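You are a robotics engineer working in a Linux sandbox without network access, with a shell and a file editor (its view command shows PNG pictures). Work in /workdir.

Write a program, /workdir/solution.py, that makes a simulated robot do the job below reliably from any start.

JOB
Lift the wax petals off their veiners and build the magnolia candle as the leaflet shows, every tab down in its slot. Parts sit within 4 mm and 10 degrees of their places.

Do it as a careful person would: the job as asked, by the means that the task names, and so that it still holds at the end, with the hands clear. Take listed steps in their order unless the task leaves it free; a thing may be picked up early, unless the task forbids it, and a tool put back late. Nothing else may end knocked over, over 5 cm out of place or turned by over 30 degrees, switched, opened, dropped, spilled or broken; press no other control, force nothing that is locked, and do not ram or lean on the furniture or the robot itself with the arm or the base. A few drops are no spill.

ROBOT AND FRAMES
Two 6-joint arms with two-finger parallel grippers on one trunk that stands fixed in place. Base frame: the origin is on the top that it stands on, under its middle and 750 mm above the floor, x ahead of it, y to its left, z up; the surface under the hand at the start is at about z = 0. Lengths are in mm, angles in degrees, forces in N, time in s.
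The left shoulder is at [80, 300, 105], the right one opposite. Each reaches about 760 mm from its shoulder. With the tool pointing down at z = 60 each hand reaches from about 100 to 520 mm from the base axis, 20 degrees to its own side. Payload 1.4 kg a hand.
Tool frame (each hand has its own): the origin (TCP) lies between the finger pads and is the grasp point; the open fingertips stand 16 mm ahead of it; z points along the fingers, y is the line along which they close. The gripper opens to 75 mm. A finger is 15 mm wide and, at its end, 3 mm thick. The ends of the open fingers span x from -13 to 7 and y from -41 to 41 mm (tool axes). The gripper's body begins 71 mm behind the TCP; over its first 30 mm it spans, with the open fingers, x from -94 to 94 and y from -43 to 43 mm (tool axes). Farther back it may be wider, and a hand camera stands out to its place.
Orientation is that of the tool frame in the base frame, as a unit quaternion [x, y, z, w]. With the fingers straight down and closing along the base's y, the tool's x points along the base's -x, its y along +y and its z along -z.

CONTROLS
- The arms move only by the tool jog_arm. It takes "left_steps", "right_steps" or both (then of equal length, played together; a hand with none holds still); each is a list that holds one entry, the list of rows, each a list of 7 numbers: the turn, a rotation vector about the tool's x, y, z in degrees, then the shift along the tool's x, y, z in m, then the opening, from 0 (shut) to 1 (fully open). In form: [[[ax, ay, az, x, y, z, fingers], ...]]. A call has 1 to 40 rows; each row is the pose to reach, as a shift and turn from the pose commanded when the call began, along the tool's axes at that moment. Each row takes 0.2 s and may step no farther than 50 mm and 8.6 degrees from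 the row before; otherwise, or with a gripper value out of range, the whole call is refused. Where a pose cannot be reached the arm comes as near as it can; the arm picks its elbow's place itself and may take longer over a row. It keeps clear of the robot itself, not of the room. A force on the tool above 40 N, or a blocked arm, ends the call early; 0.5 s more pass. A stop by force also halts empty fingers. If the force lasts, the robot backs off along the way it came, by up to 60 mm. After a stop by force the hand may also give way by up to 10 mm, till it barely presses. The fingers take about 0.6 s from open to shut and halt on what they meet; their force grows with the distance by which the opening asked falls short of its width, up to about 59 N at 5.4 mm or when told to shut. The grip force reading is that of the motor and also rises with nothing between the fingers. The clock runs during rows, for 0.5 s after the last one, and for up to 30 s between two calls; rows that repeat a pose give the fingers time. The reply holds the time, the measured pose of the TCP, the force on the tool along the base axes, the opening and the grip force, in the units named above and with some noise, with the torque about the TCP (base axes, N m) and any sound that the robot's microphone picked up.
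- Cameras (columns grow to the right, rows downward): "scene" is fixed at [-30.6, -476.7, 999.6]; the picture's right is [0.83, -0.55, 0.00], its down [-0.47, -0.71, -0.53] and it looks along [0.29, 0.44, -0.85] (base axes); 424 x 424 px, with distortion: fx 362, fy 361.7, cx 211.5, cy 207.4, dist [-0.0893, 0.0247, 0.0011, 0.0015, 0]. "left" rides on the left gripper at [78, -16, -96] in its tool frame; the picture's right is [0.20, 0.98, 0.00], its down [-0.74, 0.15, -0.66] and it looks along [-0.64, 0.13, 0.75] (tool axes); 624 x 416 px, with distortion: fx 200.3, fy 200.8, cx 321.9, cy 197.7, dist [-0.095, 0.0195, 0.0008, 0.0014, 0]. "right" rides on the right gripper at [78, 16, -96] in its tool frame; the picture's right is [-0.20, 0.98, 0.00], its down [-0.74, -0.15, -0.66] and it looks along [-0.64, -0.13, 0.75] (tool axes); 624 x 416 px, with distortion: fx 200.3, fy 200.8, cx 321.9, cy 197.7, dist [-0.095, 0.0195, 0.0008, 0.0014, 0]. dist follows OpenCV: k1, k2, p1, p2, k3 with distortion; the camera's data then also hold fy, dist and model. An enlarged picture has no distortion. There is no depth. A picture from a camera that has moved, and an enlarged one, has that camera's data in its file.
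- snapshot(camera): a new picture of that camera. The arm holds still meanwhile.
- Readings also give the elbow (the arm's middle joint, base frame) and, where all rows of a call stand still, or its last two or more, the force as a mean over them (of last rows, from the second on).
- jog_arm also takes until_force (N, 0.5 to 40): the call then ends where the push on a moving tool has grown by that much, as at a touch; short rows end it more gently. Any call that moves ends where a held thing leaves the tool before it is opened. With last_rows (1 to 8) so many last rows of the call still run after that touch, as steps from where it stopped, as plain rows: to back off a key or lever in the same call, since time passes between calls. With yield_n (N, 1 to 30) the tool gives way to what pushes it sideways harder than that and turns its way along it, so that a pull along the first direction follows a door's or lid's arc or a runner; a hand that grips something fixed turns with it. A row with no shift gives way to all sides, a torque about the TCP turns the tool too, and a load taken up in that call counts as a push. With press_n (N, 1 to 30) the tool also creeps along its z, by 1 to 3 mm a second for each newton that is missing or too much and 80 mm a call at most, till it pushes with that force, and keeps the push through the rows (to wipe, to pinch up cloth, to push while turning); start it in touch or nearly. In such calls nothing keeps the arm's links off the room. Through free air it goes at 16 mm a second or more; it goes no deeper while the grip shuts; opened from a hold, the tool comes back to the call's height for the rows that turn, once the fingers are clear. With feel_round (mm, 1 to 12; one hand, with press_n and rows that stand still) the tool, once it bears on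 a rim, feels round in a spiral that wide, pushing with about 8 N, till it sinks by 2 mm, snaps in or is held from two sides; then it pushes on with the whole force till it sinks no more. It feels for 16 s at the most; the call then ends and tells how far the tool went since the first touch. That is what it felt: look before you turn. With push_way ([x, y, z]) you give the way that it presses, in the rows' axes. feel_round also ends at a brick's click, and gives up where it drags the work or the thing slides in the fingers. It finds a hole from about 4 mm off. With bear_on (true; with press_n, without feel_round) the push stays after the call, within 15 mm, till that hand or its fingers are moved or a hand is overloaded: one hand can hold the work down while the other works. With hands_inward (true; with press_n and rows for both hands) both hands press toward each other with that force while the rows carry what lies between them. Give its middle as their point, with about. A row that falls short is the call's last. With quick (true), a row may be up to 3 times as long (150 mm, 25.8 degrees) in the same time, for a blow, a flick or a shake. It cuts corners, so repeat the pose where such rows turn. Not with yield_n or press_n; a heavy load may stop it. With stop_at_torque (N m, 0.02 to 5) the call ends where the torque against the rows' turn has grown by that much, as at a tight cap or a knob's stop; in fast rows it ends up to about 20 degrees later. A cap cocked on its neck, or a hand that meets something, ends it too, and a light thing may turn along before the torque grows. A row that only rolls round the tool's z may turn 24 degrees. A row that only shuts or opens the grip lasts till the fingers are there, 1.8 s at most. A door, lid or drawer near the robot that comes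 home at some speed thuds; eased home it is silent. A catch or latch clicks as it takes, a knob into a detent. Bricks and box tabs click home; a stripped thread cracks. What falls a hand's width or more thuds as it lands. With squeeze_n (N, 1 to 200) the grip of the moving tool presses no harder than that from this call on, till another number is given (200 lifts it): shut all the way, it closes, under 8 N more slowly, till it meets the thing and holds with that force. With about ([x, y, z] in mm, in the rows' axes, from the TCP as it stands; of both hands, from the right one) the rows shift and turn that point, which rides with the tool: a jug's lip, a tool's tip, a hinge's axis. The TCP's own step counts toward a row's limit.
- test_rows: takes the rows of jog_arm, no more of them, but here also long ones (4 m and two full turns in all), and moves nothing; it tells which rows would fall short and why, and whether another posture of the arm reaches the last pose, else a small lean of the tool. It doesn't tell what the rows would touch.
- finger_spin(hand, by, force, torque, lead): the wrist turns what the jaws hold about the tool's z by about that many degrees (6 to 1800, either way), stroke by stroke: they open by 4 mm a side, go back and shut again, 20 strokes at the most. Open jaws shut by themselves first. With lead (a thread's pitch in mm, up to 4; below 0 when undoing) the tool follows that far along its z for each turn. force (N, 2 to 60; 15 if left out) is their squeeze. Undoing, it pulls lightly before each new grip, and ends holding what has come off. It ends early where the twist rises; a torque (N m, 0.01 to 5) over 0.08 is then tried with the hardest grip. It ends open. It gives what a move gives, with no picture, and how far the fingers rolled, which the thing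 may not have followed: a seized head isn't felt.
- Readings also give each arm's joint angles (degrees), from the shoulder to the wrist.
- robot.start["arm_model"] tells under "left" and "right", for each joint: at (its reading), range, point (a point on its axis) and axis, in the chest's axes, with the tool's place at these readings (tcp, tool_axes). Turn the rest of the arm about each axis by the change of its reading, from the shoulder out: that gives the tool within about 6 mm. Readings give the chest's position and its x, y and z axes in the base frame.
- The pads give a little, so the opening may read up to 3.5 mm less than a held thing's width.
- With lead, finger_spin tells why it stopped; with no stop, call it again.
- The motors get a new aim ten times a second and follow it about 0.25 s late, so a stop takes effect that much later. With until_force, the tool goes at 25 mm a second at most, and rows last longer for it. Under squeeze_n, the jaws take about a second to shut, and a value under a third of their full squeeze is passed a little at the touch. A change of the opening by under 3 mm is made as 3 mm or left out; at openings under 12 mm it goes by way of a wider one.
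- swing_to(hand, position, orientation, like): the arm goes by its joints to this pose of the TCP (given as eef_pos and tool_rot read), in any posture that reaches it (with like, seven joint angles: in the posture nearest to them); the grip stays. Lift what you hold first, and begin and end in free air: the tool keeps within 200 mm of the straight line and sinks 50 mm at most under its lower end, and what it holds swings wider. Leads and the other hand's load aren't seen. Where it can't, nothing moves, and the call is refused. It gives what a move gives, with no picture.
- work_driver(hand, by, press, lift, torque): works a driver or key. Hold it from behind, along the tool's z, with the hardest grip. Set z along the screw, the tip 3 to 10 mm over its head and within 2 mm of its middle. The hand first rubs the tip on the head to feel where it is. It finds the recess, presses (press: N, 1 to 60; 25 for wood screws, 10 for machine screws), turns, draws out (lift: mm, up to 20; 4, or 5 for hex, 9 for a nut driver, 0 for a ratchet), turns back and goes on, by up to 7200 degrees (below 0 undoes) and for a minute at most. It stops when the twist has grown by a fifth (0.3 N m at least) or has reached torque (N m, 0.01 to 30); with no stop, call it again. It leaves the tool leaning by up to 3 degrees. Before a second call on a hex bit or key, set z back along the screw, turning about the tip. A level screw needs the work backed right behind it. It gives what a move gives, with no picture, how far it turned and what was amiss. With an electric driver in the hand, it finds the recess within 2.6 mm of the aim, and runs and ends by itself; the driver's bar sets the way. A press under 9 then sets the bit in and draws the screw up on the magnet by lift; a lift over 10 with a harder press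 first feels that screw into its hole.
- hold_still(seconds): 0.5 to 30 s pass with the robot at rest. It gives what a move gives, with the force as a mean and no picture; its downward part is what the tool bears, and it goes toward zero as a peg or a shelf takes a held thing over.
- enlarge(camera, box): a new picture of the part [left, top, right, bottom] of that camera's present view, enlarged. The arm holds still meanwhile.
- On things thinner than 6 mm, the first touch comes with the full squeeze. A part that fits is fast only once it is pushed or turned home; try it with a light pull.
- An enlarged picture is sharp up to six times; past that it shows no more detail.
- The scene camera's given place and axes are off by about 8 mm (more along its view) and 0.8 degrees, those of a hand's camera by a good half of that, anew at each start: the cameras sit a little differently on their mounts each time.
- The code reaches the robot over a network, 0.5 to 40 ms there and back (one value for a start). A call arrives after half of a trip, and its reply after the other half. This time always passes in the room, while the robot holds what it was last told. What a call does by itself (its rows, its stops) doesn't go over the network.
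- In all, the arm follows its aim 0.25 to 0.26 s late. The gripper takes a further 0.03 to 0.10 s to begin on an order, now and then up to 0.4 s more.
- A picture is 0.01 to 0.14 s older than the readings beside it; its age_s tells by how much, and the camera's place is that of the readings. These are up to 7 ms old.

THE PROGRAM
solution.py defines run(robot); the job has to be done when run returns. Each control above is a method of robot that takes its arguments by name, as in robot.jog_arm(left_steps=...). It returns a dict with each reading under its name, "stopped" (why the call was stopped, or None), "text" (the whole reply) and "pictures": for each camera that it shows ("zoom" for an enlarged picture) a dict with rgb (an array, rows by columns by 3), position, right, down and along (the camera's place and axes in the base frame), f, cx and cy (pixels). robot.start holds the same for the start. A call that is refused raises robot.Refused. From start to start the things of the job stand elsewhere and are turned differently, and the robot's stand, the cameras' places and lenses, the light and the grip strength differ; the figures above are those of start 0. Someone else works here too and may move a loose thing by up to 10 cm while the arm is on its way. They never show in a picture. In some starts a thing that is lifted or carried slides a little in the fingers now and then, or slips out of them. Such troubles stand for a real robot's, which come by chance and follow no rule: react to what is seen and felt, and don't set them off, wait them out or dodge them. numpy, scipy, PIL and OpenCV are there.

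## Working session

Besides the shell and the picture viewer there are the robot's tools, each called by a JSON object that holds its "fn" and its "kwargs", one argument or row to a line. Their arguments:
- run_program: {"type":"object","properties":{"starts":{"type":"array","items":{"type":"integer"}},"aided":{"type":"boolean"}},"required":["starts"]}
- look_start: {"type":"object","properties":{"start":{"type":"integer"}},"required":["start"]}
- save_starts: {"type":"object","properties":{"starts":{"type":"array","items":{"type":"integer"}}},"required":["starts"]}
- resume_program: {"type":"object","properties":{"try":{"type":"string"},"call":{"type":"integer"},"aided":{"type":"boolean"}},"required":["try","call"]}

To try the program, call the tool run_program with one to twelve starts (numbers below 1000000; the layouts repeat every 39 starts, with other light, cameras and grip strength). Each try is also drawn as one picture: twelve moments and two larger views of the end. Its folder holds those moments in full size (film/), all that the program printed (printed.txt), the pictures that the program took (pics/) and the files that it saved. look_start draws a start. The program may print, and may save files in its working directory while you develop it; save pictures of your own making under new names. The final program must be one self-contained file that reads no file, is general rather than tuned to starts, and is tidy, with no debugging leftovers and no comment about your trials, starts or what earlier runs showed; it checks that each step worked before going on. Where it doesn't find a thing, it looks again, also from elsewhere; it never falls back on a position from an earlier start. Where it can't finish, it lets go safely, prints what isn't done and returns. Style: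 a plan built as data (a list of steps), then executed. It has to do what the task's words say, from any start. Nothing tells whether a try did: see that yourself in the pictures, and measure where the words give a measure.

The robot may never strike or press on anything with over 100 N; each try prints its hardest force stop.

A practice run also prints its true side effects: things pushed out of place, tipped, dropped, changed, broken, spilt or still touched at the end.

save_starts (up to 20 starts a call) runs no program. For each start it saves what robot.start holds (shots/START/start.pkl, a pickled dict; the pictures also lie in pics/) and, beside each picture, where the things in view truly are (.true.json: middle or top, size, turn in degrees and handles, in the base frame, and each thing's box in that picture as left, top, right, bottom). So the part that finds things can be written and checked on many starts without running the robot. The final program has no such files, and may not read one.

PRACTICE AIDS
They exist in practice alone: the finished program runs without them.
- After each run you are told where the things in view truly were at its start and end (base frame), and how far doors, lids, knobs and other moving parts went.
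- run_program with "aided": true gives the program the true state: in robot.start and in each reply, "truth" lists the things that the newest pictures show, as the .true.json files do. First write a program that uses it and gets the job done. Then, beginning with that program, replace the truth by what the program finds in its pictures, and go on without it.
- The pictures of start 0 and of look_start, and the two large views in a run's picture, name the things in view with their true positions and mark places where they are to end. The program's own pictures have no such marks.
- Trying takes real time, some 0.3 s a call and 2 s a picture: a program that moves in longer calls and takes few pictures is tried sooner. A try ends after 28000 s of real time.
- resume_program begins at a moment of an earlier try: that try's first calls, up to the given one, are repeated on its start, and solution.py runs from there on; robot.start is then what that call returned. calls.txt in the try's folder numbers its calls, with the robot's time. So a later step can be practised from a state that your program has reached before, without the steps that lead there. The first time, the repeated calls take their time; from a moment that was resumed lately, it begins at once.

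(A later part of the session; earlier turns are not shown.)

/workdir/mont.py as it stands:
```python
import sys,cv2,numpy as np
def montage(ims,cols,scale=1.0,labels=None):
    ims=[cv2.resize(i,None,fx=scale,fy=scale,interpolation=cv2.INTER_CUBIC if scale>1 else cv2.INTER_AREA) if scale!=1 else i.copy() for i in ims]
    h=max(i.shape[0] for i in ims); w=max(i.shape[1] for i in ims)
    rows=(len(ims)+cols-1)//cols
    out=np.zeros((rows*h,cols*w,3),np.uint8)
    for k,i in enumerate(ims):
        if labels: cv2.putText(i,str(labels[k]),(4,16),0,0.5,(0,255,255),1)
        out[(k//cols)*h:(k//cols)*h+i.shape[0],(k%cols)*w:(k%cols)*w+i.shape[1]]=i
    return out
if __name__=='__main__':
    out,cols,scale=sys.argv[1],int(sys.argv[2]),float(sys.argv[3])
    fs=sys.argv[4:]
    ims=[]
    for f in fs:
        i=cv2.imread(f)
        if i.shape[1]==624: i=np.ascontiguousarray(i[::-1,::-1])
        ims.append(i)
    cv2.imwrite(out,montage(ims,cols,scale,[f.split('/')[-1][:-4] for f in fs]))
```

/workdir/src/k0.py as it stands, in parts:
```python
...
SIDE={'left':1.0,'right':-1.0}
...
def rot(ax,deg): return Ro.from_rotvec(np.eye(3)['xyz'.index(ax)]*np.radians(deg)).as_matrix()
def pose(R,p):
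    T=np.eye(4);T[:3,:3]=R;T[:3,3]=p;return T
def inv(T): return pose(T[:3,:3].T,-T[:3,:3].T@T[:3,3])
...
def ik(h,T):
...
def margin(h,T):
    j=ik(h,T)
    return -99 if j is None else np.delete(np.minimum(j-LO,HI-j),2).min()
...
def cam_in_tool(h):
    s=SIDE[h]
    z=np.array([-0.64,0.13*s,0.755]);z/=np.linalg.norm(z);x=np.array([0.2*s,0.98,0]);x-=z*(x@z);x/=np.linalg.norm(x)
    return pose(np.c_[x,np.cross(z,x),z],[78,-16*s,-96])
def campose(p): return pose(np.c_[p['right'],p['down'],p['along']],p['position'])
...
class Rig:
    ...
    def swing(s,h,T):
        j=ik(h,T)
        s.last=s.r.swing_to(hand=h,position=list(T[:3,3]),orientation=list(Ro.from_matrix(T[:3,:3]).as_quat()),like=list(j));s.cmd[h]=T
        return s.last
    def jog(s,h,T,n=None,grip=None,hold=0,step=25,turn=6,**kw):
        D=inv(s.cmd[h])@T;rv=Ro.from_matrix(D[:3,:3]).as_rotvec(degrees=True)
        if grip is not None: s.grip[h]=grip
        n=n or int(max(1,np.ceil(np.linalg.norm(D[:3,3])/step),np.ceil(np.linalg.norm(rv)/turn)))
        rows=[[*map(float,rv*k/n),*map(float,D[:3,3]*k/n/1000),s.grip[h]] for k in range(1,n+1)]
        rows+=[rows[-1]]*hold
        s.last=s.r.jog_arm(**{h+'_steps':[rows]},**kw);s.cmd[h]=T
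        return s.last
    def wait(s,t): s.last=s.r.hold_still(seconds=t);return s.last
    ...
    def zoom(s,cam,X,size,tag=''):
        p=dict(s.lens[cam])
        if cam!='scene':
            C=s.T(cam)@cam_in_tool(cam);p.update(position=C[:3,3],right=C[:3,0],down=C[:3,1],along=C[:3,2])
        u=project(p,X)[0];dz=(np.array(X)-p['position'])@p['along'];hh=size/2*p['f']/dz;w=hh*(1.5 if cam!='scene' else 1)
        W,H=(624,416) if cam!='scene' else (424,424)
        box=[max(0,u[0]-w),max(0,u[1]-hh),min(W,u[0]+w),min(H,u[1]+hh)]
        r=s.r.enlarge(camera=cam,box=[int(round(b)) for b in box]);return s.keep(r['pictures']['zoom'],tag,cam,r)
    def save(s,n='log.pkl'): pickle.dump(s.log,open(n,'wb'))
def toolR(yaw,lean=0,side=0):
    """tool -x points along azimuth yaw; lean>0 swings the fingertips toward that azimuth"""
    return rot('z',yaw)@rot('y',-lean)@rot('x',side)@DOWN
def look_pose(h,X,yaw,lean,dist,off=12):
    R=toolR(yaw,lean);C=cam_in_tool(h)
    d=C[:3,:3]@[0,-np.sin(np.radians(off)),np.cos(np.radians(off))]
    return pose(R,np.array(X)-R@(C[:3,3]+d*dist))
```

View /workdir/v/b.png

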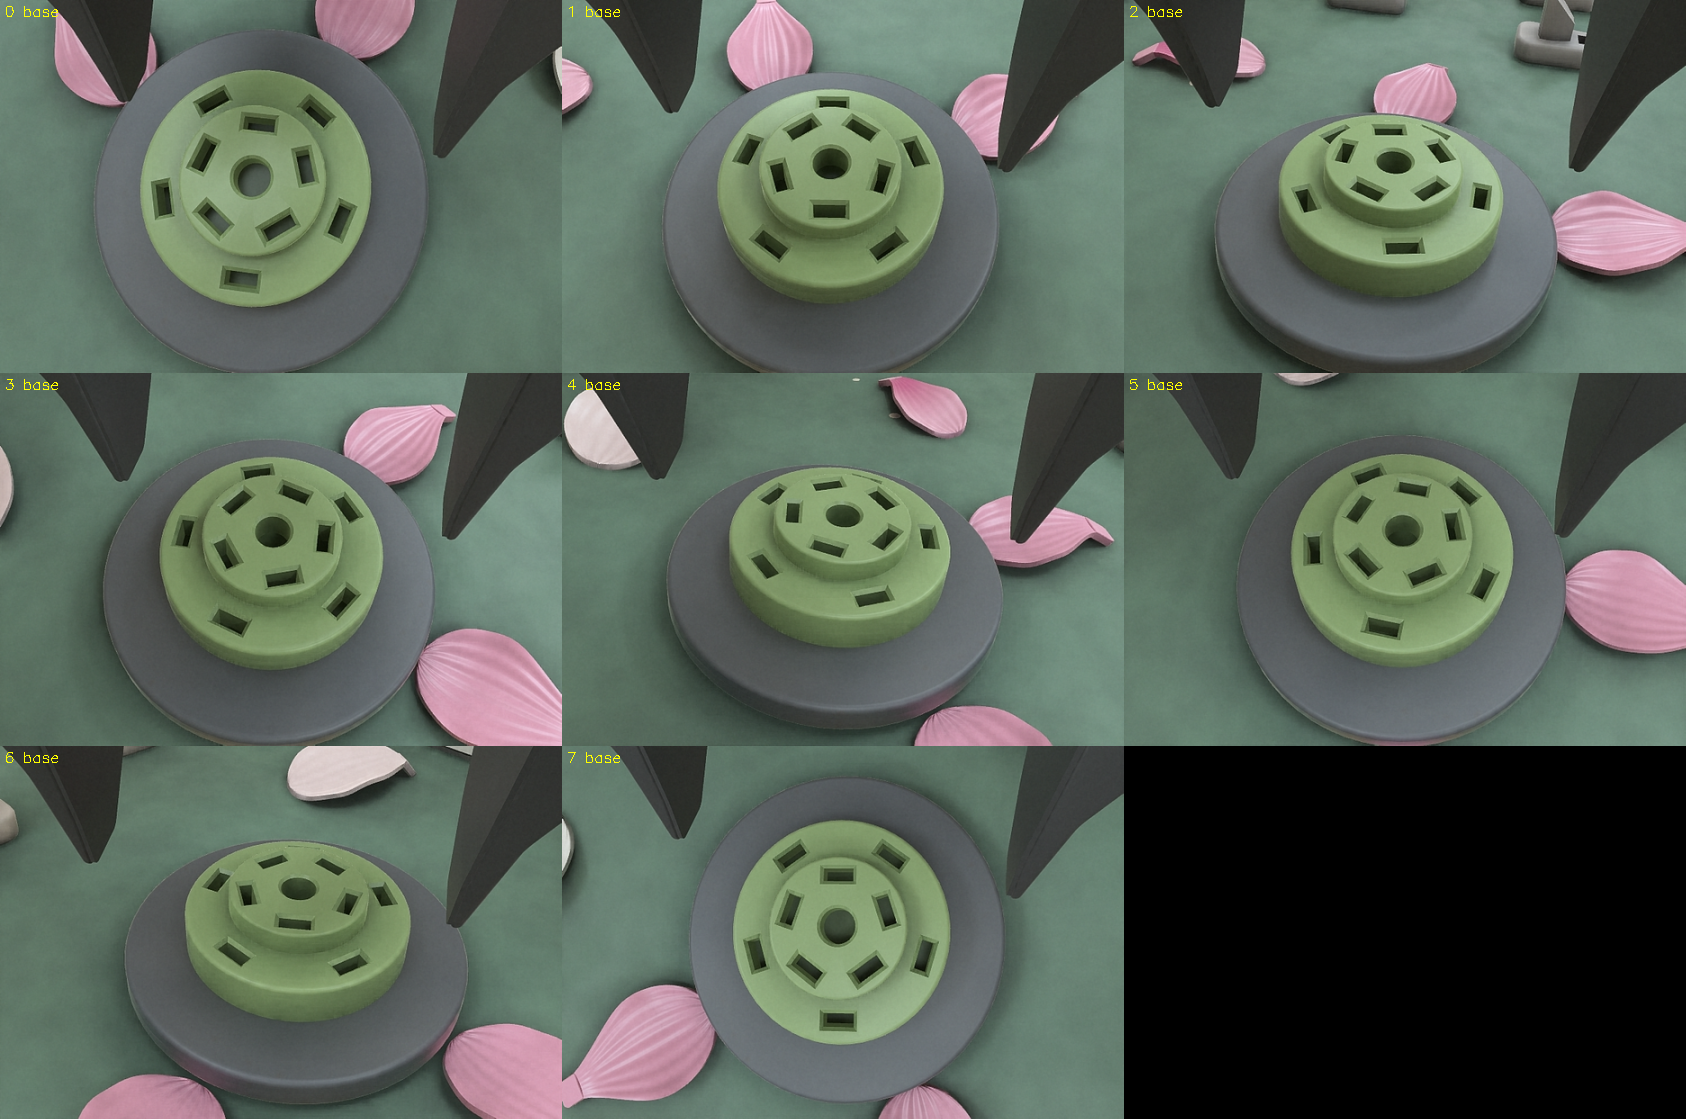

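View /workdir/v/a.png

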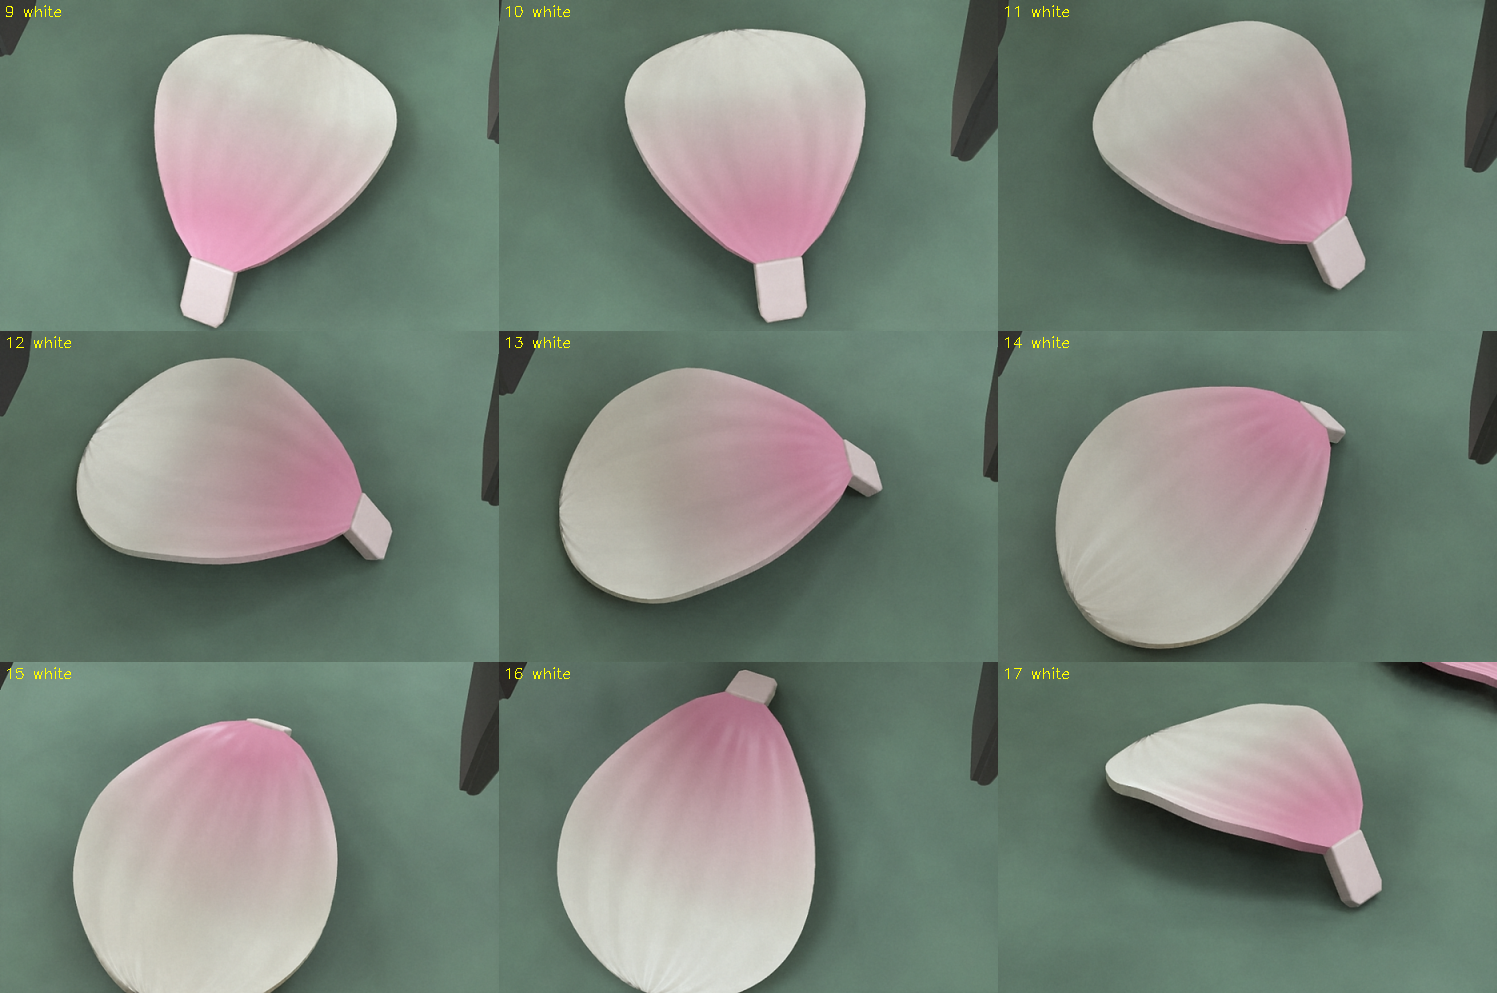

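```bash
cd /workdir; python3 - <<'E'
import pickle,cv2,numpy as np
from mont import montage
L=pickle.load(open('runs/004_start0/log.pkl','rb'))
def m(tags,cols,scale,out):
    idx=[i for i,e in enumerate(L) if e['tag'] in tags]
    ims=[np.ascontiguousarray(L[i]['pic']['rgb'][::-1,::-1,::-1] if L[i]['cam']!='scene' else L[i]['pic']['rgb'][:,:,::-1]) for i in idx]
    cv2.imwrite(out,montage(ims,cols,scale,[f"{i} {L[i]['tag']}" for i in idx]))
m(['pink','heart'],4,0.62,'v/a.png');m(['grip'],4,0.75,'v/b.png')
E
```

```text
(no output)
```

View /workdir/v/a.png

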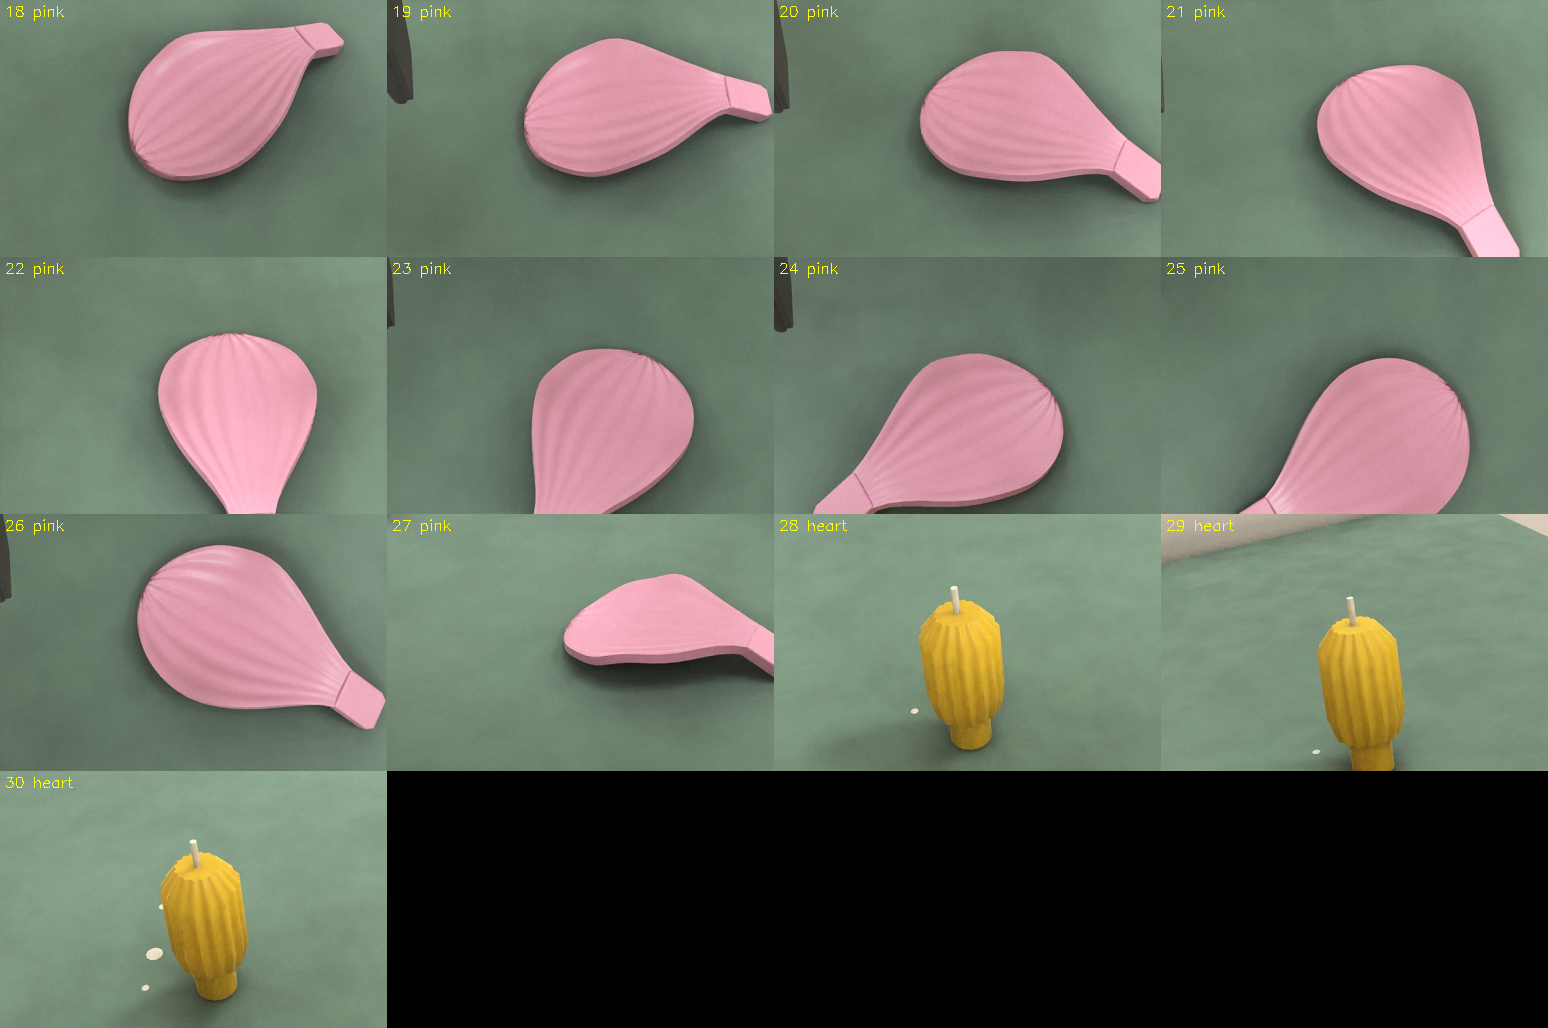

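View /workdir/v/b.png

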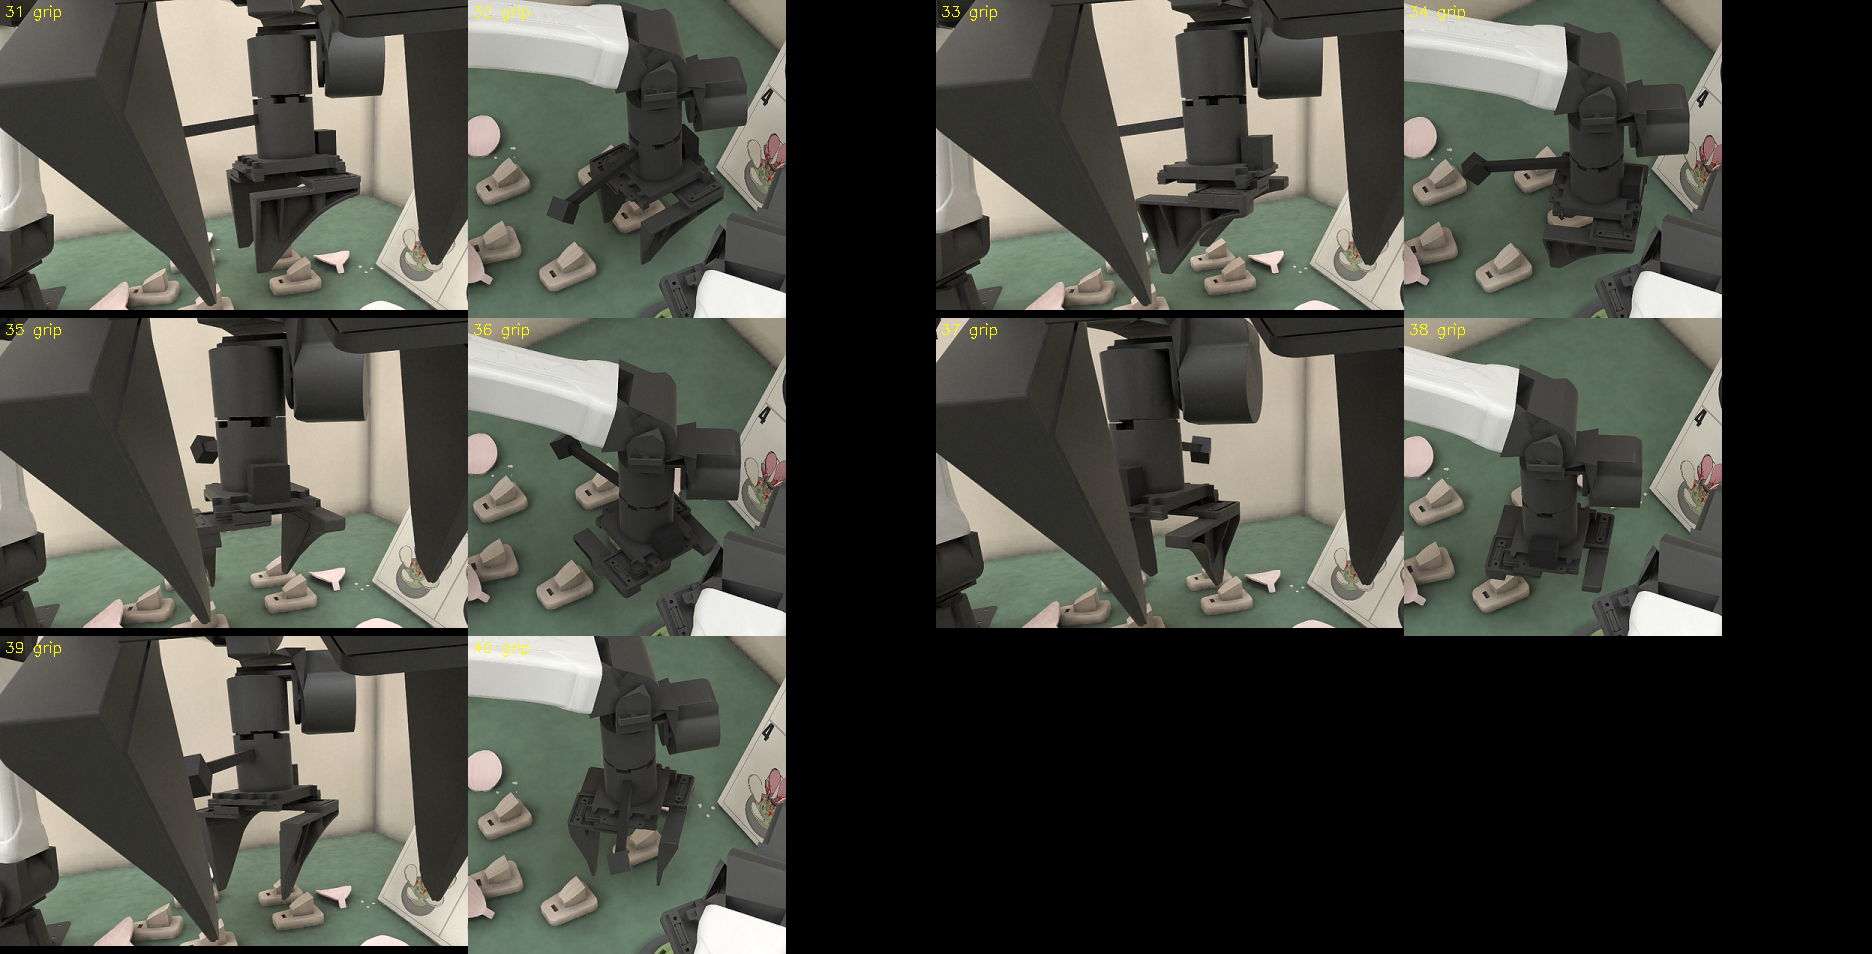

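```bash
cd /workdir; python3 - <<'E'
import pickle,cv2,numpy as np
from mont import montage
L=pickle.load(open('runs/004_start0/log.pkl','rb'))
ims=[np.ascontiguousarray(L[i]['pic']['rgb'][::-1,::-1,::-1][70:345,165:440]) for i in (1,7)]
cv2.imwrite('v/a.png',montage(ims,2,3))
for i in range(8): print({k:v for k,v in L[i]['pic'].items() if k in('f','cx','cy')})
E
```

```text
{'f': 602.0, 'cx': 307.6, 'cy': 351.0}
{'f': 636.3, 'cx': 314.2, 'cy': 341.7}
{'f': 694.7, 'cx': 319.9, 'cy': 353.0}
{'f': 625.7, 'cx': 304.0, 'cy': 345.9}
{'f': 688.6, 'cx': 314.2, 'cy': 353.4}
{'f': 629.3, 'cx': 317.7, 'cy': 348.8}
{'f': 694.1, 'cx': 318.0, 'cy': 341.9}
{'f': 639.5, 'cx': 305.7, 'cy': 364.2}
```

View /workdir/v/a.png

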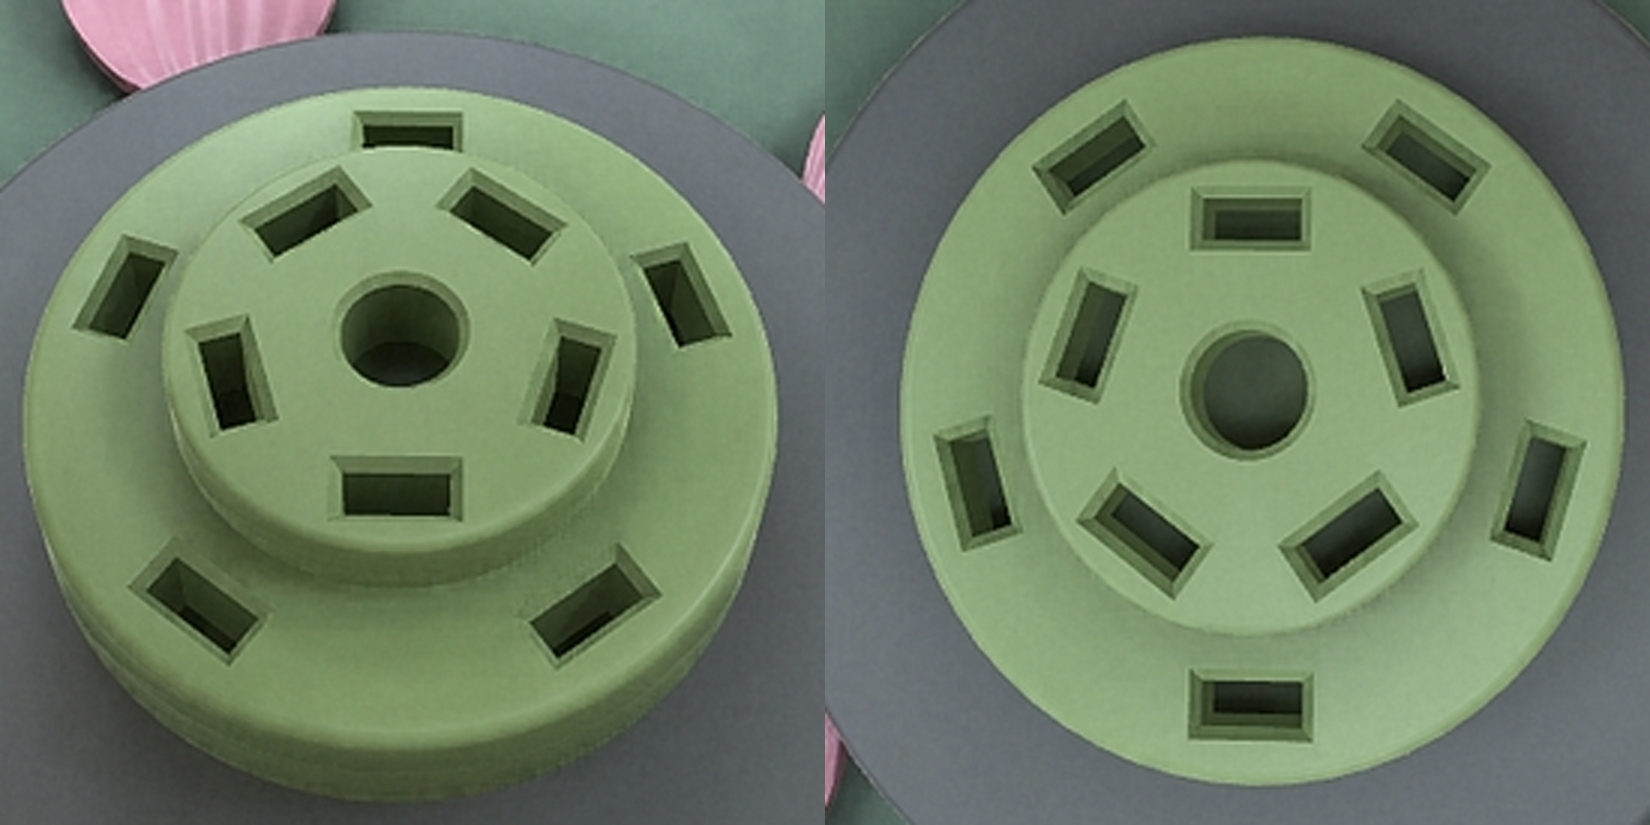

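```bash
cd /workdir; cat > exp/vis.py <<'E'
import sys;sys.path.insert(0,'src');sys.path.insert(0,'.')
from k0 import *
from mont import montage
from scipy.optimize import least_squares
from scipy.ndimage import gaussian_filter1d
def T6(v): return pose(Ro.from_rotvec(v[:3]).as_matrix(),v[3:6])
def ap(T,X): return X@T[:3,:3].T+T[:3,3]
def pin(p,Xc): return Xc[...,:2]/Xc[...,2:]*p['f']+[p['cx'],p['cy']]
def sample(F,uv):
    sh=uv.shape[:-1];uv=uv.reshape(-1,2).astype(np.float32);n=len(uv);pad=(-n)%1000
    uv=np.r_[uv,np.zeros((pad,2),np.float32)].reshape(-1,1000,2)
    o=cv2.remap(F,uv,None,cv2.INTER_LINEAR,borderMode=cv2.BORDER_REPLICATE)
    return o.reshape((-1,)+F.shape[2:])[:n].reshape(sh+F.shape[2:])
def search(F,uv,nrm,rad,step=0.5):
    """largest rise of F along nrm"""
    s=np.arange(-rad-1,rad+1+1e-6,step);tan=nrm[:,::-1]*[1,-1]
    P=sum(sample(F,uv[:,None]+s[None,:,None]*nrm[:,None]+k*tan[:,None]) for k in(-1,0,1))/3
    G=gaussian_filter1d(P,0.6/step,axis=1,order=1)/step
    k=np.argmax((G*np.exp(-0.5*(s/(rad*1.2))**2))[:,2:-2],1)+2;i=np.arange(len(k))
    a,b,c=G[i,k-1],G[i,k],G[i,k+1];d=np.clip(0.5*(a-c)/np.minimum(a-2*b+c,-1e-9),-1,1)
    H,W=F.shape[:2];ok=(uv[:,0]>3)&(uv[:,0]<W-4)&(uv[:,1]>3)&(uv[:,1]<H-4)
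    return s[k]+d*step,b*ok
def draw(p,uvs,scale=2,flip=True,crop=None):
    im=cv2.resize(np.ascontiguousarray(p['rgb'][:,:,::-1]),None,fx=scale,fy=scale,interpolation=cv2.INTER_CUBIC)
    cols=[(0,0,255),(255,0,0),(0,255,255),(255,255,0),(255,0,255)]
    for c,uv in zip(cols,uvs):
        for u in uv:
            if np.isfinite(u).all() and abs(u).max()<5000: cv2.circle(im,tuple(np.round(((u+0.5)*scale-0.5)*16).astype(int)),16,c,-1,cv2.LINE_AA,4)
    if crop is not None:
        a=np.concatenate(uvs);lo=np.maximum(((a.min(0)-crop)*scale).astype(int),0);hi=((a.max(0)+crop)*scale).astype(int);im=im[lo[1]:hi[1],lo[0]:hi[0]]
    return np.ascontiguousarray(im[::-1,::-1]) if flip else im
E
cat > exp/basefit.py <<'E'
from vis import *
L=[e for e in pickle.load(open('runs/004_start0/log.pkl','rb')) if e['tag']=='base']
names='rin rout zlow sa sb cw cd Rlow zdish rh fil dfil ztop'.split()
P0=np.array([16,31,28,2.1,5,1.2,1.5,38,12,5.7,1,2,36.])
def slots(P):
    out=[]
    for k in range(5):
        out.append(pose(rot('z',72*k),rot('z',72*k)@[P[1],0,P[2]]));out.append(pose(rot('z',72*k+36),rot('z',72*k+36)@[P[0],0,P[12]]))
    return out
def model(P,eye):
    rin,rout,zlow,sa,sb,cw,cd,Rlow,zdish,rh,fil,dfil,ztop=P
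    X=[];N=[];K=[];V=[]
    for S in slots(P):
        for n,h,t,l in(([1,0,0],sa,[0,1,0],sb),([-1,0,0],sa,[0,1,0],sb),([0,1,0],sb,[1,0,0],sa),([0,-1,0],sb,[1,0,0],sa)):
            n=np.array(n,float);t=np.array(t,float)
            for u in ([-.7,-.35,0,.35,.7] if n[0] else [-.4,.4]):
                nn=S[:3,:3]@n;a=ap(S,n*h+t*u*l-[0,0,cd]);b=ap(S,n*(h+cw)+t*u*l);v=eye-b
                vis=(-nn*1.5+[0,0,1.2])@v/np.linalg.norm(v)/1.92
                X+=[a,b];N+=[nn,nn];K+=[0,1];V+=[vis>0.35,vis>0.35 or vis<-0.0]
    a=np.radians(np.arange(0,360,4));n=np.c_[np.cos(a),np.sin(a),0*a]
    def torus(R,z,f):
        c=n*(R-f)+[0,0,z-f];v=eye-c;v/=np.linalg.norm(v,axis=1)[:,None];vr=(v*n).sum(1);m=(n*v[:,2:]-vr[:,None]*[0,0,1]);m/=np.linalg.norm(m,axis=1)[:,None]
        return c+f*m,vr
    for R,z,f,zb,k in((Rlow,zlow,fil,zdish,2),(62,zdish,dfil,0,3)):
        x,vr=torus(R,z,f);X+=list(x);N+=list(n);K+=[k]*len(n);V+=list(vr<-0.05)
        X+=list(n*R+[0,0,zb]);N+=list(n);K+=[k]*len(n);V+=list((vr>0.1)&(k==2))
    return np.array(X),np.array(N),np.array(K),np.array(V)
def feats(p):
    I=cv2.GaussianBlur(p['rgb'].astype(np.float32),(0,0),0.5);g=np.log(I[...,1]+10)
    return [g,g,np.log((I[...,2]+10)/(I[...,1]+10)),np.log((I[...,1]+10)/(I[...,2]+10))]
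W=pose(rot('z',-90),[335,45,0]);Ts=[];FF=[]
for e in L:
    p=e['pic'];T=inv(campose(p))@W;F=feats(p);FF.append(F)
    g=F[0];D=cv2.GaussianBlur(g,(0,0),12)-cv2.GaussianBlur(g,(0,0),3);best=(-9,)
    gr=(F[2]<-0.3).astype(np.float32);gr=cv2.GaussianBlur(gr,(0,0),8);D=D*(gr>0.5)
    sh=np.stack(np.meshgrid(np.arange(-70,71,2),np.arange(-70,71,2)),-1).reshape(-1,1,2)
    for yaw in range(-36,36,3):
      for sc in(0.94,0.97,1,1.03,1.06):
        Tt=T@pose(rot('z',yaw),[0,0,0]);Tt[:3,3]*=sc
        uv=pin(p,ap(Tt,np.array([S[:3,3] for S in slots(P0)]+[[0,0,36]])));s=sample(D,uv+sh).mean(1);k=s.argmax()
        if s[k]>best[0]: best=(s[k],Tt,sh[k,0],yaw,sc)
    Tt=best[1];c=ap(Tt,np.array([0,0,32.]));c2=c/c[2]+np.r_[best[2]/p['f'],0]
    Rr=Ro.align_vectors([c2/np.linalg.norm(c2)],[c/np.linalg.norm(c)])[0].as_matrix()
    Ts.append(pose(Rr,[0,0,0])@Tt);print(best[0],best[2:])
P=P0.copy()
for it,rad in enumerate([8,6,5,4,3,2,2,1.5,1.5]):
    obs=[]
    for e,T,F in zip(L,Ts,FF):
        p=e['pic'];eye=inv(T)[:3,3];X,N,K,V=model(P,eye);uv=pin(p,ap(T,X));t=pin(p,ap(T,X+0.1*np.cross([0,0,1],N)))-uv;nr=t[:,::-1]*[1,-1];nr/=np.linalg.norm(nr,axis=1)[:,None];nr*=np.sign((nr*(pin(p,ap(T,X+0.1*N))-uv)).sum(1))[:,None]
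        d=np.zeros(len(X));w=d.copy()
        for k in range(4):
            m=K==k;d[m],w[m]=search(F[k],uv[m],nr[m],rad)
        ok=V&(w>np.array([0.06,0.02,0.03,0.015])[K])&((K!=1)|(it>4));obs.append((eye,ok,(uv+d[:,None]*nr)[ok],nr[ok],K[ok]))
    def res(v):
        Q=P+v[:13];r=[(Q-P0)*np.r_[np.ones(12)*(0.1 if it>1 else 10),100]]
        for i,(e,T,(eye,ok,tg,nr,K)) in enumerate(zip(L,Ts,obs)):
            X=model(Q,eye)[0][ok] if v[:13].any() else X0[i]
            r.append(((pin(e['pic'],ap(T@T6(v[13+6*i:]),X))-tg)*nr).sum(1))
        return np.concatenate(r)
    X0=[model(P,o[0])[0][o[1]] for o in obs];n=13+6*len(L)
    r0=res(np.zeros(n));J=np.array([(res(np.eye(n)[i]*1e-4)-r0)/1e-4 for i in range(n)]).T;v=np.zeros(n)
    for k in range(10):
        r=r0+J@v;w=1/(1+(r/max(0.3,rad/5))**2);w[:13]=1;v=-np.linalg.solve(J.T@(J*w[:,None]),J.T@(w*r0))
    P=P+v[:13];Ts=[T@T6(v[13+6*i:]) for i,T in enumerate(Ts)];print(rad,np.median(abs(r)),dict(zip(names,np.round(P,2).tolist())))
for e,T in zip(L,Ts):
    C=campose(e['pic']);B=C@T;print(Ro.from_matrix(B[:3,:3]).as_euler('xyz',degrees=True),B[:3,3],e['rd']['left_joint angles'])
cv2.imwrite('v/a.png',montage([draw(e['pic'],[pin(e['pic'],ap(T,model(P,o[0])[0][o[1]]))],2,crop=5) for e,T,o in list(zip(L,Ts,obs))[1:3]],2))
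E
time PYTHONPATH=exp python3 exp/basefit.py
```

```text
Traceback (most recent call last):
  File "/workdir/exp/basefit.py", line 1, in <module>
    from vis import *
  File "/workdir/exp/vis.py", line 2, in <module>
    from k0 import *
  File "/workdir/src/k0.py", line 1, in <module>
    import numpy as np, pickle, cv2
ModuleNotFoundError: No module named 'cv2'

real	0m0.112s
user	0m0.138s
sys	0m0.020s
```

```bash
cd /workdir; echo $PYTHONPATH; time python3 exp/basefit.py
```

```text
0.4064625 (array([26,  2]), -12, 0.94)
0.63213056 (array([12, -4]), -21, 0.94)
0.55590665 (array([ 12, -12]), -15, 0.94)
0.5798996 (array([8, 2]), -24, 0.94)
0.45751807 (array([ 0, 12]), -15, 0.94)
0.5335875 (array([2, 4]), -24, 0.94)
0.43854502 (array([-16,  12]), -18, 0.94)
0.34229162 (array([4, 0]), -15, 1)
8 0.444465426610988 {'rin': 17.71, 'rout': 31.74, 'zlow': 27.8, 'sa': 2.17, 'sb': 5.24, 'cw': 1.2, 'cd': 1.34, 'Rlow': 39.56, 'zdish': 12.48, 'rh': 5.7, 'fil': 1.08, 'dfil': 2.13, 'ztop': 36.0}
6 0.3801173609762828 {'rin': 17.81, 'rout': 31.77, 'zlow': 27.81, 'sa': 2.16, 'sb': 5.21, 'cw': 1.2, 'cd': 1.59, 'Rlow': 39.62, 'zdish': 12.73, 'rh': 5.7, 'fil': 1.15, 'dfil': 2.11, 'ztop': 35.99}
5 0.14908028134030848 {'rin': 18.01, 'rout': 32.0, 'zlow': 28.03, 'sa': 2.19, 'sb': 5.28, 'cw': 1.2, 'cd': 0.78, 'Rlow': 40.12, 'zdish': 14.53, 'rh': 5.7, 'fil': 0.79, 'dfil': 2.47, 'ztop': 36.0}
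4 0.13010153649777978 {'rin': 18.02, 'rout': 32.02, 'zlow': 28.02, 'sa': 2.2, 'sb': 5.3, 'cw': 1.2, 'cd': 0.91, 'Rlow': 40.14, 'zdish': 14.4, 'rh': 5.7, 'fil': 0.94, 'dfil': 2.39, 'ztop': 36.0}
3 0.11659701821543589 {'rin': 18.03, 'rout': 32.04, 'zlow': 28.01, 'sa': 2.21, 'sb': 5.31, 'cw': 1.2, 'cd': 1.02, 'Rlow': 40.16, 'zdish': 14.28, 'rh': 5.7, 'fil': 1.06, 'dfil': 2.27, 'ztop': 36.0}
2 0.1051327402947586 {'rin': 18.03, 'rout': 32.05, 'zlow': 28.0, 'sa': 2.22, 'sb': 5.33, 'cw': 1.23, 'cd': 1.25, 'Rlow': 40.18, 'zdish': 14.07, 'rh': 5.7, 'fil': 1.38, 'dfil': 2.22, 'ztop': 36.0}
2 0.10036561225381595 {'rin': 18.03, 'rout': 32.05, 'zlow': 28.0, 'sa': 2.22, 'sb': 5.33, 'cw': 1.23, 'cd': 1.25, 'Rlow': 40.18, 'zdish': 14.06, 'rh': 5.7, 'fil': 1.37, 'dfil': 2.2, 'ztop': 36.0}
1.5 0.09255840641377983 {'rin': 18.03, 'rout': 32.05, 'zlow': 27.99, 'sa': 2.22, 'sb': 5.33, 'cw': 1.24, 'cd': 1.24, 'Rlow': 40.17, 'zdish': 14.07, 'rh': 5.7, 'fil': 1.33, 'dfil': 2.22, 'ztop': 36.0}
1.5 0.09221724506046666 {'rin': 18.03, 'rout': 32.05, 'zlow': 27.99, 'sa': 2.22, 'sb': 5.33, 'cw': 1.24, 'cd': 1.23, 'Rlow': 40.17, 'zdish': 14.07, 'rh': 5.7, 'fil': 1.33, 'dfil': 2.22, 'ztop': 36.0}
[   1.5     1.39 -109.6 ] [341.16  40.13   9.99] [62.8, 20.3, 0.0, 91.9, 70.1, 114.0, -86.3]
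[   0.86    1.64 -109.59] [339.49  45.14   3.24] [46.3, 22.4, 0.0, 80.1, 77.0, 90.6, -74.2]
[   0.79    1.7  -109.01] [339.28  47.81  -0.9 ] [33.1, 8.1, 0.0, 97.6, 63.7, 74.2, -55.9]
[   1.14    1.7  -109.49] [339.14  46.69   3.21] [44.3, 27.0, 0.0, 73.5, 78.9, 89.3, -16.2]
[   1.68    1.42 -108.75] [340.1   44.48   4.61] [47.0, 1.3, 0.0, 105.6, 54.8, 95.1, 15.7]
[   1.27    1.6  -109.27] [338.54  46.83   2.17] [41.4, 26.9, 0.0, 73.6, 79.1, 90.7, 40.3]
[   2.09    1.4  -109.45] [341.07  42.34   7.48] [55.3, 21.5, 0.0, 81.1, 76.9, 109.2, 84.4]
[   0.89    2.24 -109.6 ] [334.77  46.59  -3.92] [23.1, 22.7, 0.0, 85.8, 73.6, 66.2, 83.0]
real	0m5.613s
user	0m6.276s
sys	0m0.250s
```

```bash
cd /workdir; cat > exp/e2.py <<'E'
import time
def run(robot):
    g=Rig(robot);rng=np.random.default_rng(1)
    def go(h,T):
        try: r=g.swing(h,T)
        except robot.Refused as e: print('refused',e);return False
        g.wait(1.5);return True
    B=np.array([335,45,25.])
    Ps=[('pinkA',[245,15,8]),('pinkB',[345,-55,8]),('whiteA',[193,114,10]),('whiteB',[463,111,10])]
    def seen(h,X):
        c=(np.array(X)-(g.T(h)@cam_in_tool(h))[:3,3])@(g.T(h)@cam_in_tool(h))[:3,:3]
        return c[2]>50 and abs(c[0]/c[2])<0.9 and -0.7<c[1]/c[2]<-0.1 and np.linalg.norm(c)<330
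    for h in SIDE:
        n=0;poses=[]
        while len(poses)<26:
            tag,P=Ps[rng.integers(4)];X=(B+P)/2+rng.normal(0,15,3)
            yaw=rng.uniform(-180,180);lean=rng.uniform(-30,40)
            T=look_pose(h,X,yaw,lean,rng.uniform(200,260),off=20);T[:3,:3]=T[:3,:3]@rot('x',rng.normal(0,8))
            body=T[:3,3]+np.array([[-94,0,-71],[94,0,-96],[-44,0,-240],[0,0,0]])@T[:3,:3].T
            if margin(h,T)>4 and body[:,2].min()>85 and body[:,0].max()<480 and body[:,0].min()>130 and T[2,3]<220: poses.append((ik(h,T)[6],T))
        poses.sort(key=lambda a:a[0])
        for _,T in poses:
            if not go(h,T): continue
            g.zoom(h,B,150,'base')
            for tag,P in Ps:
                if seen(h,P): g.zoom(h,P,100,tag)
        # small moves
        T0=look_pose(h,B,-45*SIDE[h],10,190,off=15)
        go(h,T0);g.zoom(h,B,130,'small')
        p=np.zeros(3)
        for ax in range(3):
            for d in (1,1,1,1,2,2,-1,-1,-1,-1,-2,-2,-2,2):
                p[ax]+=d;T=pose(T0[:3,:3],T0[:3,3]+p);g.jog(h,T,hold=2);g.zoom(h,B,130,'small');g.log[-1]['cmd']=T
        go(h,pose(toolR(0),[330,300*SIDE[h],200]))
    g.save()
E
cat src/k0.py exp/e2.py > solution.py
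```

```text
(no output)
```

{"fn": "run_program", "kwargs": {
  "starts": [0,39]
}}

```text
start 0: the program crashed; ended at 133 s after 246 calls; force stops 0; side effects: none; picture: runs/005_start0/film.png
truly, at the start (base frame, mm): large white petal middle [193.0, 114.0, 2.0], turned 24.0 degrees; large white petal middle [171.0, 290.0, 5.0], turned 96.0 degrees; large white petal middle [296.0, 485.0, 2.0], turned -126.0 degrees; large white petal middle [479.0, 293.0, 2.0], turned 84.0 degrees; large white petal middle [463.0, 111.0, 2.0], turned 150.0 degrees; small pink petal middle [456.0, -45.0, 2.0], turned -165.0 degrees; small pink petal middle [242.0, 24.0, 2.0], turned 12.0 degrees; small pink petal middle [253.0, -343.0, 2.0], turned 84.0 degrees; small pink petal middle [338.0, -51.0, 2.0], turned 81.0 degrees; small pink petal middle [153.0, -120.0, 2.0], turned 80.0 degrees; yellow candle heart middle [501.0, -409.0, 26.0], turned 30.0 degrees; peg block middle [395.0, -325.0, 8.0], turned -90.0 degrees; large casting veiner middle [399.0, 330.0, 19.0], turned 0.0 degrees; large casting veiner middle [399.0, 245.0, 19.0], turned 0.0 degrees; small casting veiner middle [392.0, -240.0, 22.0], turned 0.0 degrees; small casting veiner middle [267.0, -295.0, 22.0], turned 0.0 degrees
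truly, at the end (base frame, mm): large white petal middle [193.0, 114.0, 2.0], turned 24.0 degrees; large white petal middle [171.0, 290.0, 5.0], turned 96.0 degrees; large white petal middle [296.0, 485.0, 2.0], turned -126.0 degrees; large white petal middle [479.0, 293.0, 2.0], turned 84.0 degrees; large white petal middle [463.0, 111.0, 2.0], turned 150.0 degrees; small pink petal middle [456.0, -45.0, 2.0], turned -165.0 degrees; small pink petal middle [242.0, 24.0, 2.0], turned 12.0 degrees; small pink petal middle [253.0, -343.0, 2.0], turned 84.0 degrees; small pink petal middle [338.0, -51.0, 2.0], turned 81.0 degrees; small pink petal middle [153.0, -120.0, 2.0], turned 80.0 degrees; yellow candle heart middle [501.0, -409.0, 26.0], turned 30.0 degrees; flower base middle [335.0, 45.0, 18.0], turned -90.0 degrees; peg block middle [395.0, -325.0, 8.0], turned -90.0 degrees; small casting veiner middle [392.0, -240.0, 22.0], turned 0.0 degrees; small casting veiner middle [267.0, -295.0, 22.0], turned 0.0 degrees; small casting veiner middle [392.0, -155.0, 22.0], turned 0.0 degrees
refused it found no way there; nothing moved
refused it found no way there; nothing moved
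refused it found no way there; nothing moved
refused it found no way there; nothing moved
refused it found no way there; nothing moved
refused it found no way there; nothing moved
refused it found no way there; nothing moved
refused it found no way there; nothing moved
refused it found no way there; nothing moved
refused it found no way there; nothing moved
refused it found no way there; nothing moved
refused it found no way there; nothing moved
refused it found no way there; nothing moved
refused it found no way there; nothing moved
refused it found no way there; nothing moved
refused it found no way there; nothing moved
refused it found no way there; nothing moved
refused it found no way there; nothing moved
refused it found no way there; nothing moved
refused it found no way there; nothing moved
refused it found no way there; nothing moved
refused it found no way there; nothing moved
refused it found no way there; nothing moved
refused it found no way there; nothing moved
refused it found no way there; nothing moved
refused it found no way there; nothing moved
refused it found no way there; nothing moved
refused it found no way there; nothing moved
Traceback (most recent call last):
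  File "solution.py", line 111, in run
    go(h,T0);g.zoom(h,B,130,'small')
             ~~~~~~^^^^^^^^^^^^^^^^^
  File "solution.py", line 74, in zoom
    r=s.r.enlarge(camera=cam,box=[int(round(b)) for b in box]);return s.keep(r['pictures']['zoom'],tag,cam,r)
Refused: 1061 is not a number from 0 to 624

start 39: the program crashed; ended at 132 s after 246 calls; force stops 0; side effects: none; picture: runs/005_start39/film.png
truly, at the start (base frame, mm): large white petal middle [193.0, 114.0, 2.0], turned 24.0 degrees; large white petal middle [171.0, 290.0, 5.0], turned 96.0 degrees; large white petal middle [296.0, 485.0, 2.0], turned -126.0 degrees; large white petal middle [479.0, 293.0, 2.0], turned 84.0 degrees; large white petal middle [463.0, 111.0, 2.0], turned 150.0 degrees; small pink petal middle [456.0, -45.0, 2.0], turned -165.0 degrees; small pink petal middle [242.0, 24.0, 2.0], turned 12.0 degrees; small pink petal middle [253.0, -343.0, 2.0], turned 84.0 degrees; small pink petal middle [338.0, -51.0, 2.0], turned 81.0 degrees; small pink petal middle [153.0, -120.0, 2.0], turned 80.0 degrees; yellow candle heart middle [501.0, -409.0, 26.0], turned 30.0 degrees; peg block middle [395.0, -325.0, 8.0], turned -90.0 degrees; large casting veiner middle [399.0, 330.0, 19.0], turned 0.0 degrees; large casting veiner middle [399.0, 245.0, 19.0], turned 0.0 degrees; small casting veiner middle [392.0, -240.0, 22.0], turned 0.0 degrees; small casting veiner middle [267.0, -295.0, 22.0], turned 0.0 degrees
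truly, at the end (base frame, mm): large white petal middle [193.0, 114.0, 2.0], turned 24.0 degrees; large white petal middle [171.0, 290.0, 5.0], turned 96.0 degrees; large white petal middle [296.0, 485.0, 2.0], turned -126.0 degrees; large white petal middle [479.0, 293.0, 2.0], turned 84.0 degrees; large white petal middle [463.0, 111.0, 2.0], turned 150.0 degrees; small pink petal middle [456.0, -45.0, 2.0], turned -165.0 degrees; small pink petal middle [242.0, 24.0, 2.0], turned 12.0 degrees; small pink petal middle [253.0, -343.0, 2.0], turned 84.0 degrees; small pink petal middle [338.0, -51.0, 2.0], turned 81.0 degrees; small pink petal middle [153.0, -120.0, 2.0], turned 80.0 degrees; yellow candle heart middle [501.0, -409.0, 26.0], turned 30.0 degrees; flower base middle [335.0, 45.0, 18.0], turned -90.0 degrees; peg block middle [395.0, -325.0, 8.0], turned -90.0 degrees; small casting veiner middle [392.0, -240.0, 22.0], turned 0.0 degrees; small casting veiner middle [267.0, -295.0, 22.0], turned 0.0 degrees; small casting veiner middle [392.0, -155.0, 22.0], turned 0.0 degrees
refused it found no way there; nothing moved
refused it found no way there; nothing moved
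refused it found no way there; nothing moved
refused it found no way there; nothing moved
refused it found no way there; nothing moved
refused it found no way there; nothing moved
refused it found no way there; nothing moved
refused it found no way there; nothing moved
refused it found no way there; nothing moved
refused it found no way there; nothing moved
refused it found no way there; nothing moved
refused it found no way there; nothing moved
refused it found no way there; nothing moved
refused it found no way there; nothing moved
refused it found no way there; nothing moved
refused it found no way there; nothing moved
refused it found no way there; nothing moved
refused it found no way there; nothing moved
refused it found no way there; nothing moved
refused it found no way there; nothing moved
refused it found no way there; nothing moved
refused it found no way there; nothing moved
refused it found no way there; nothing moved
refused it found no way there; nothing moved
refused it found no way there; nothing moved
refused it found no way there; nothing moved
refused it found no way there; nothing moved
refused it found no way there; nothing moved
Traceback (most recent call last):
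  File "solution.py", line 111, in run
    go(h,T0);g.zoom(h,B,130,'small')
             ~~~~~~^^^^^^^^^^^^^^^^^
  File "solution.py", line 74, in zoom
    r=s.r.enlarge(camera=cam,box=[int(round(b)) for b in box]);return s.keep(r['pictures']['zoom'],tag,cam,r)
Refused: 1063 is not a number from 0 to 624
```

```bash
ls /workdir/runs
```

```text
002_start1
003_start0
004_start0
005_start0
005_start39
```

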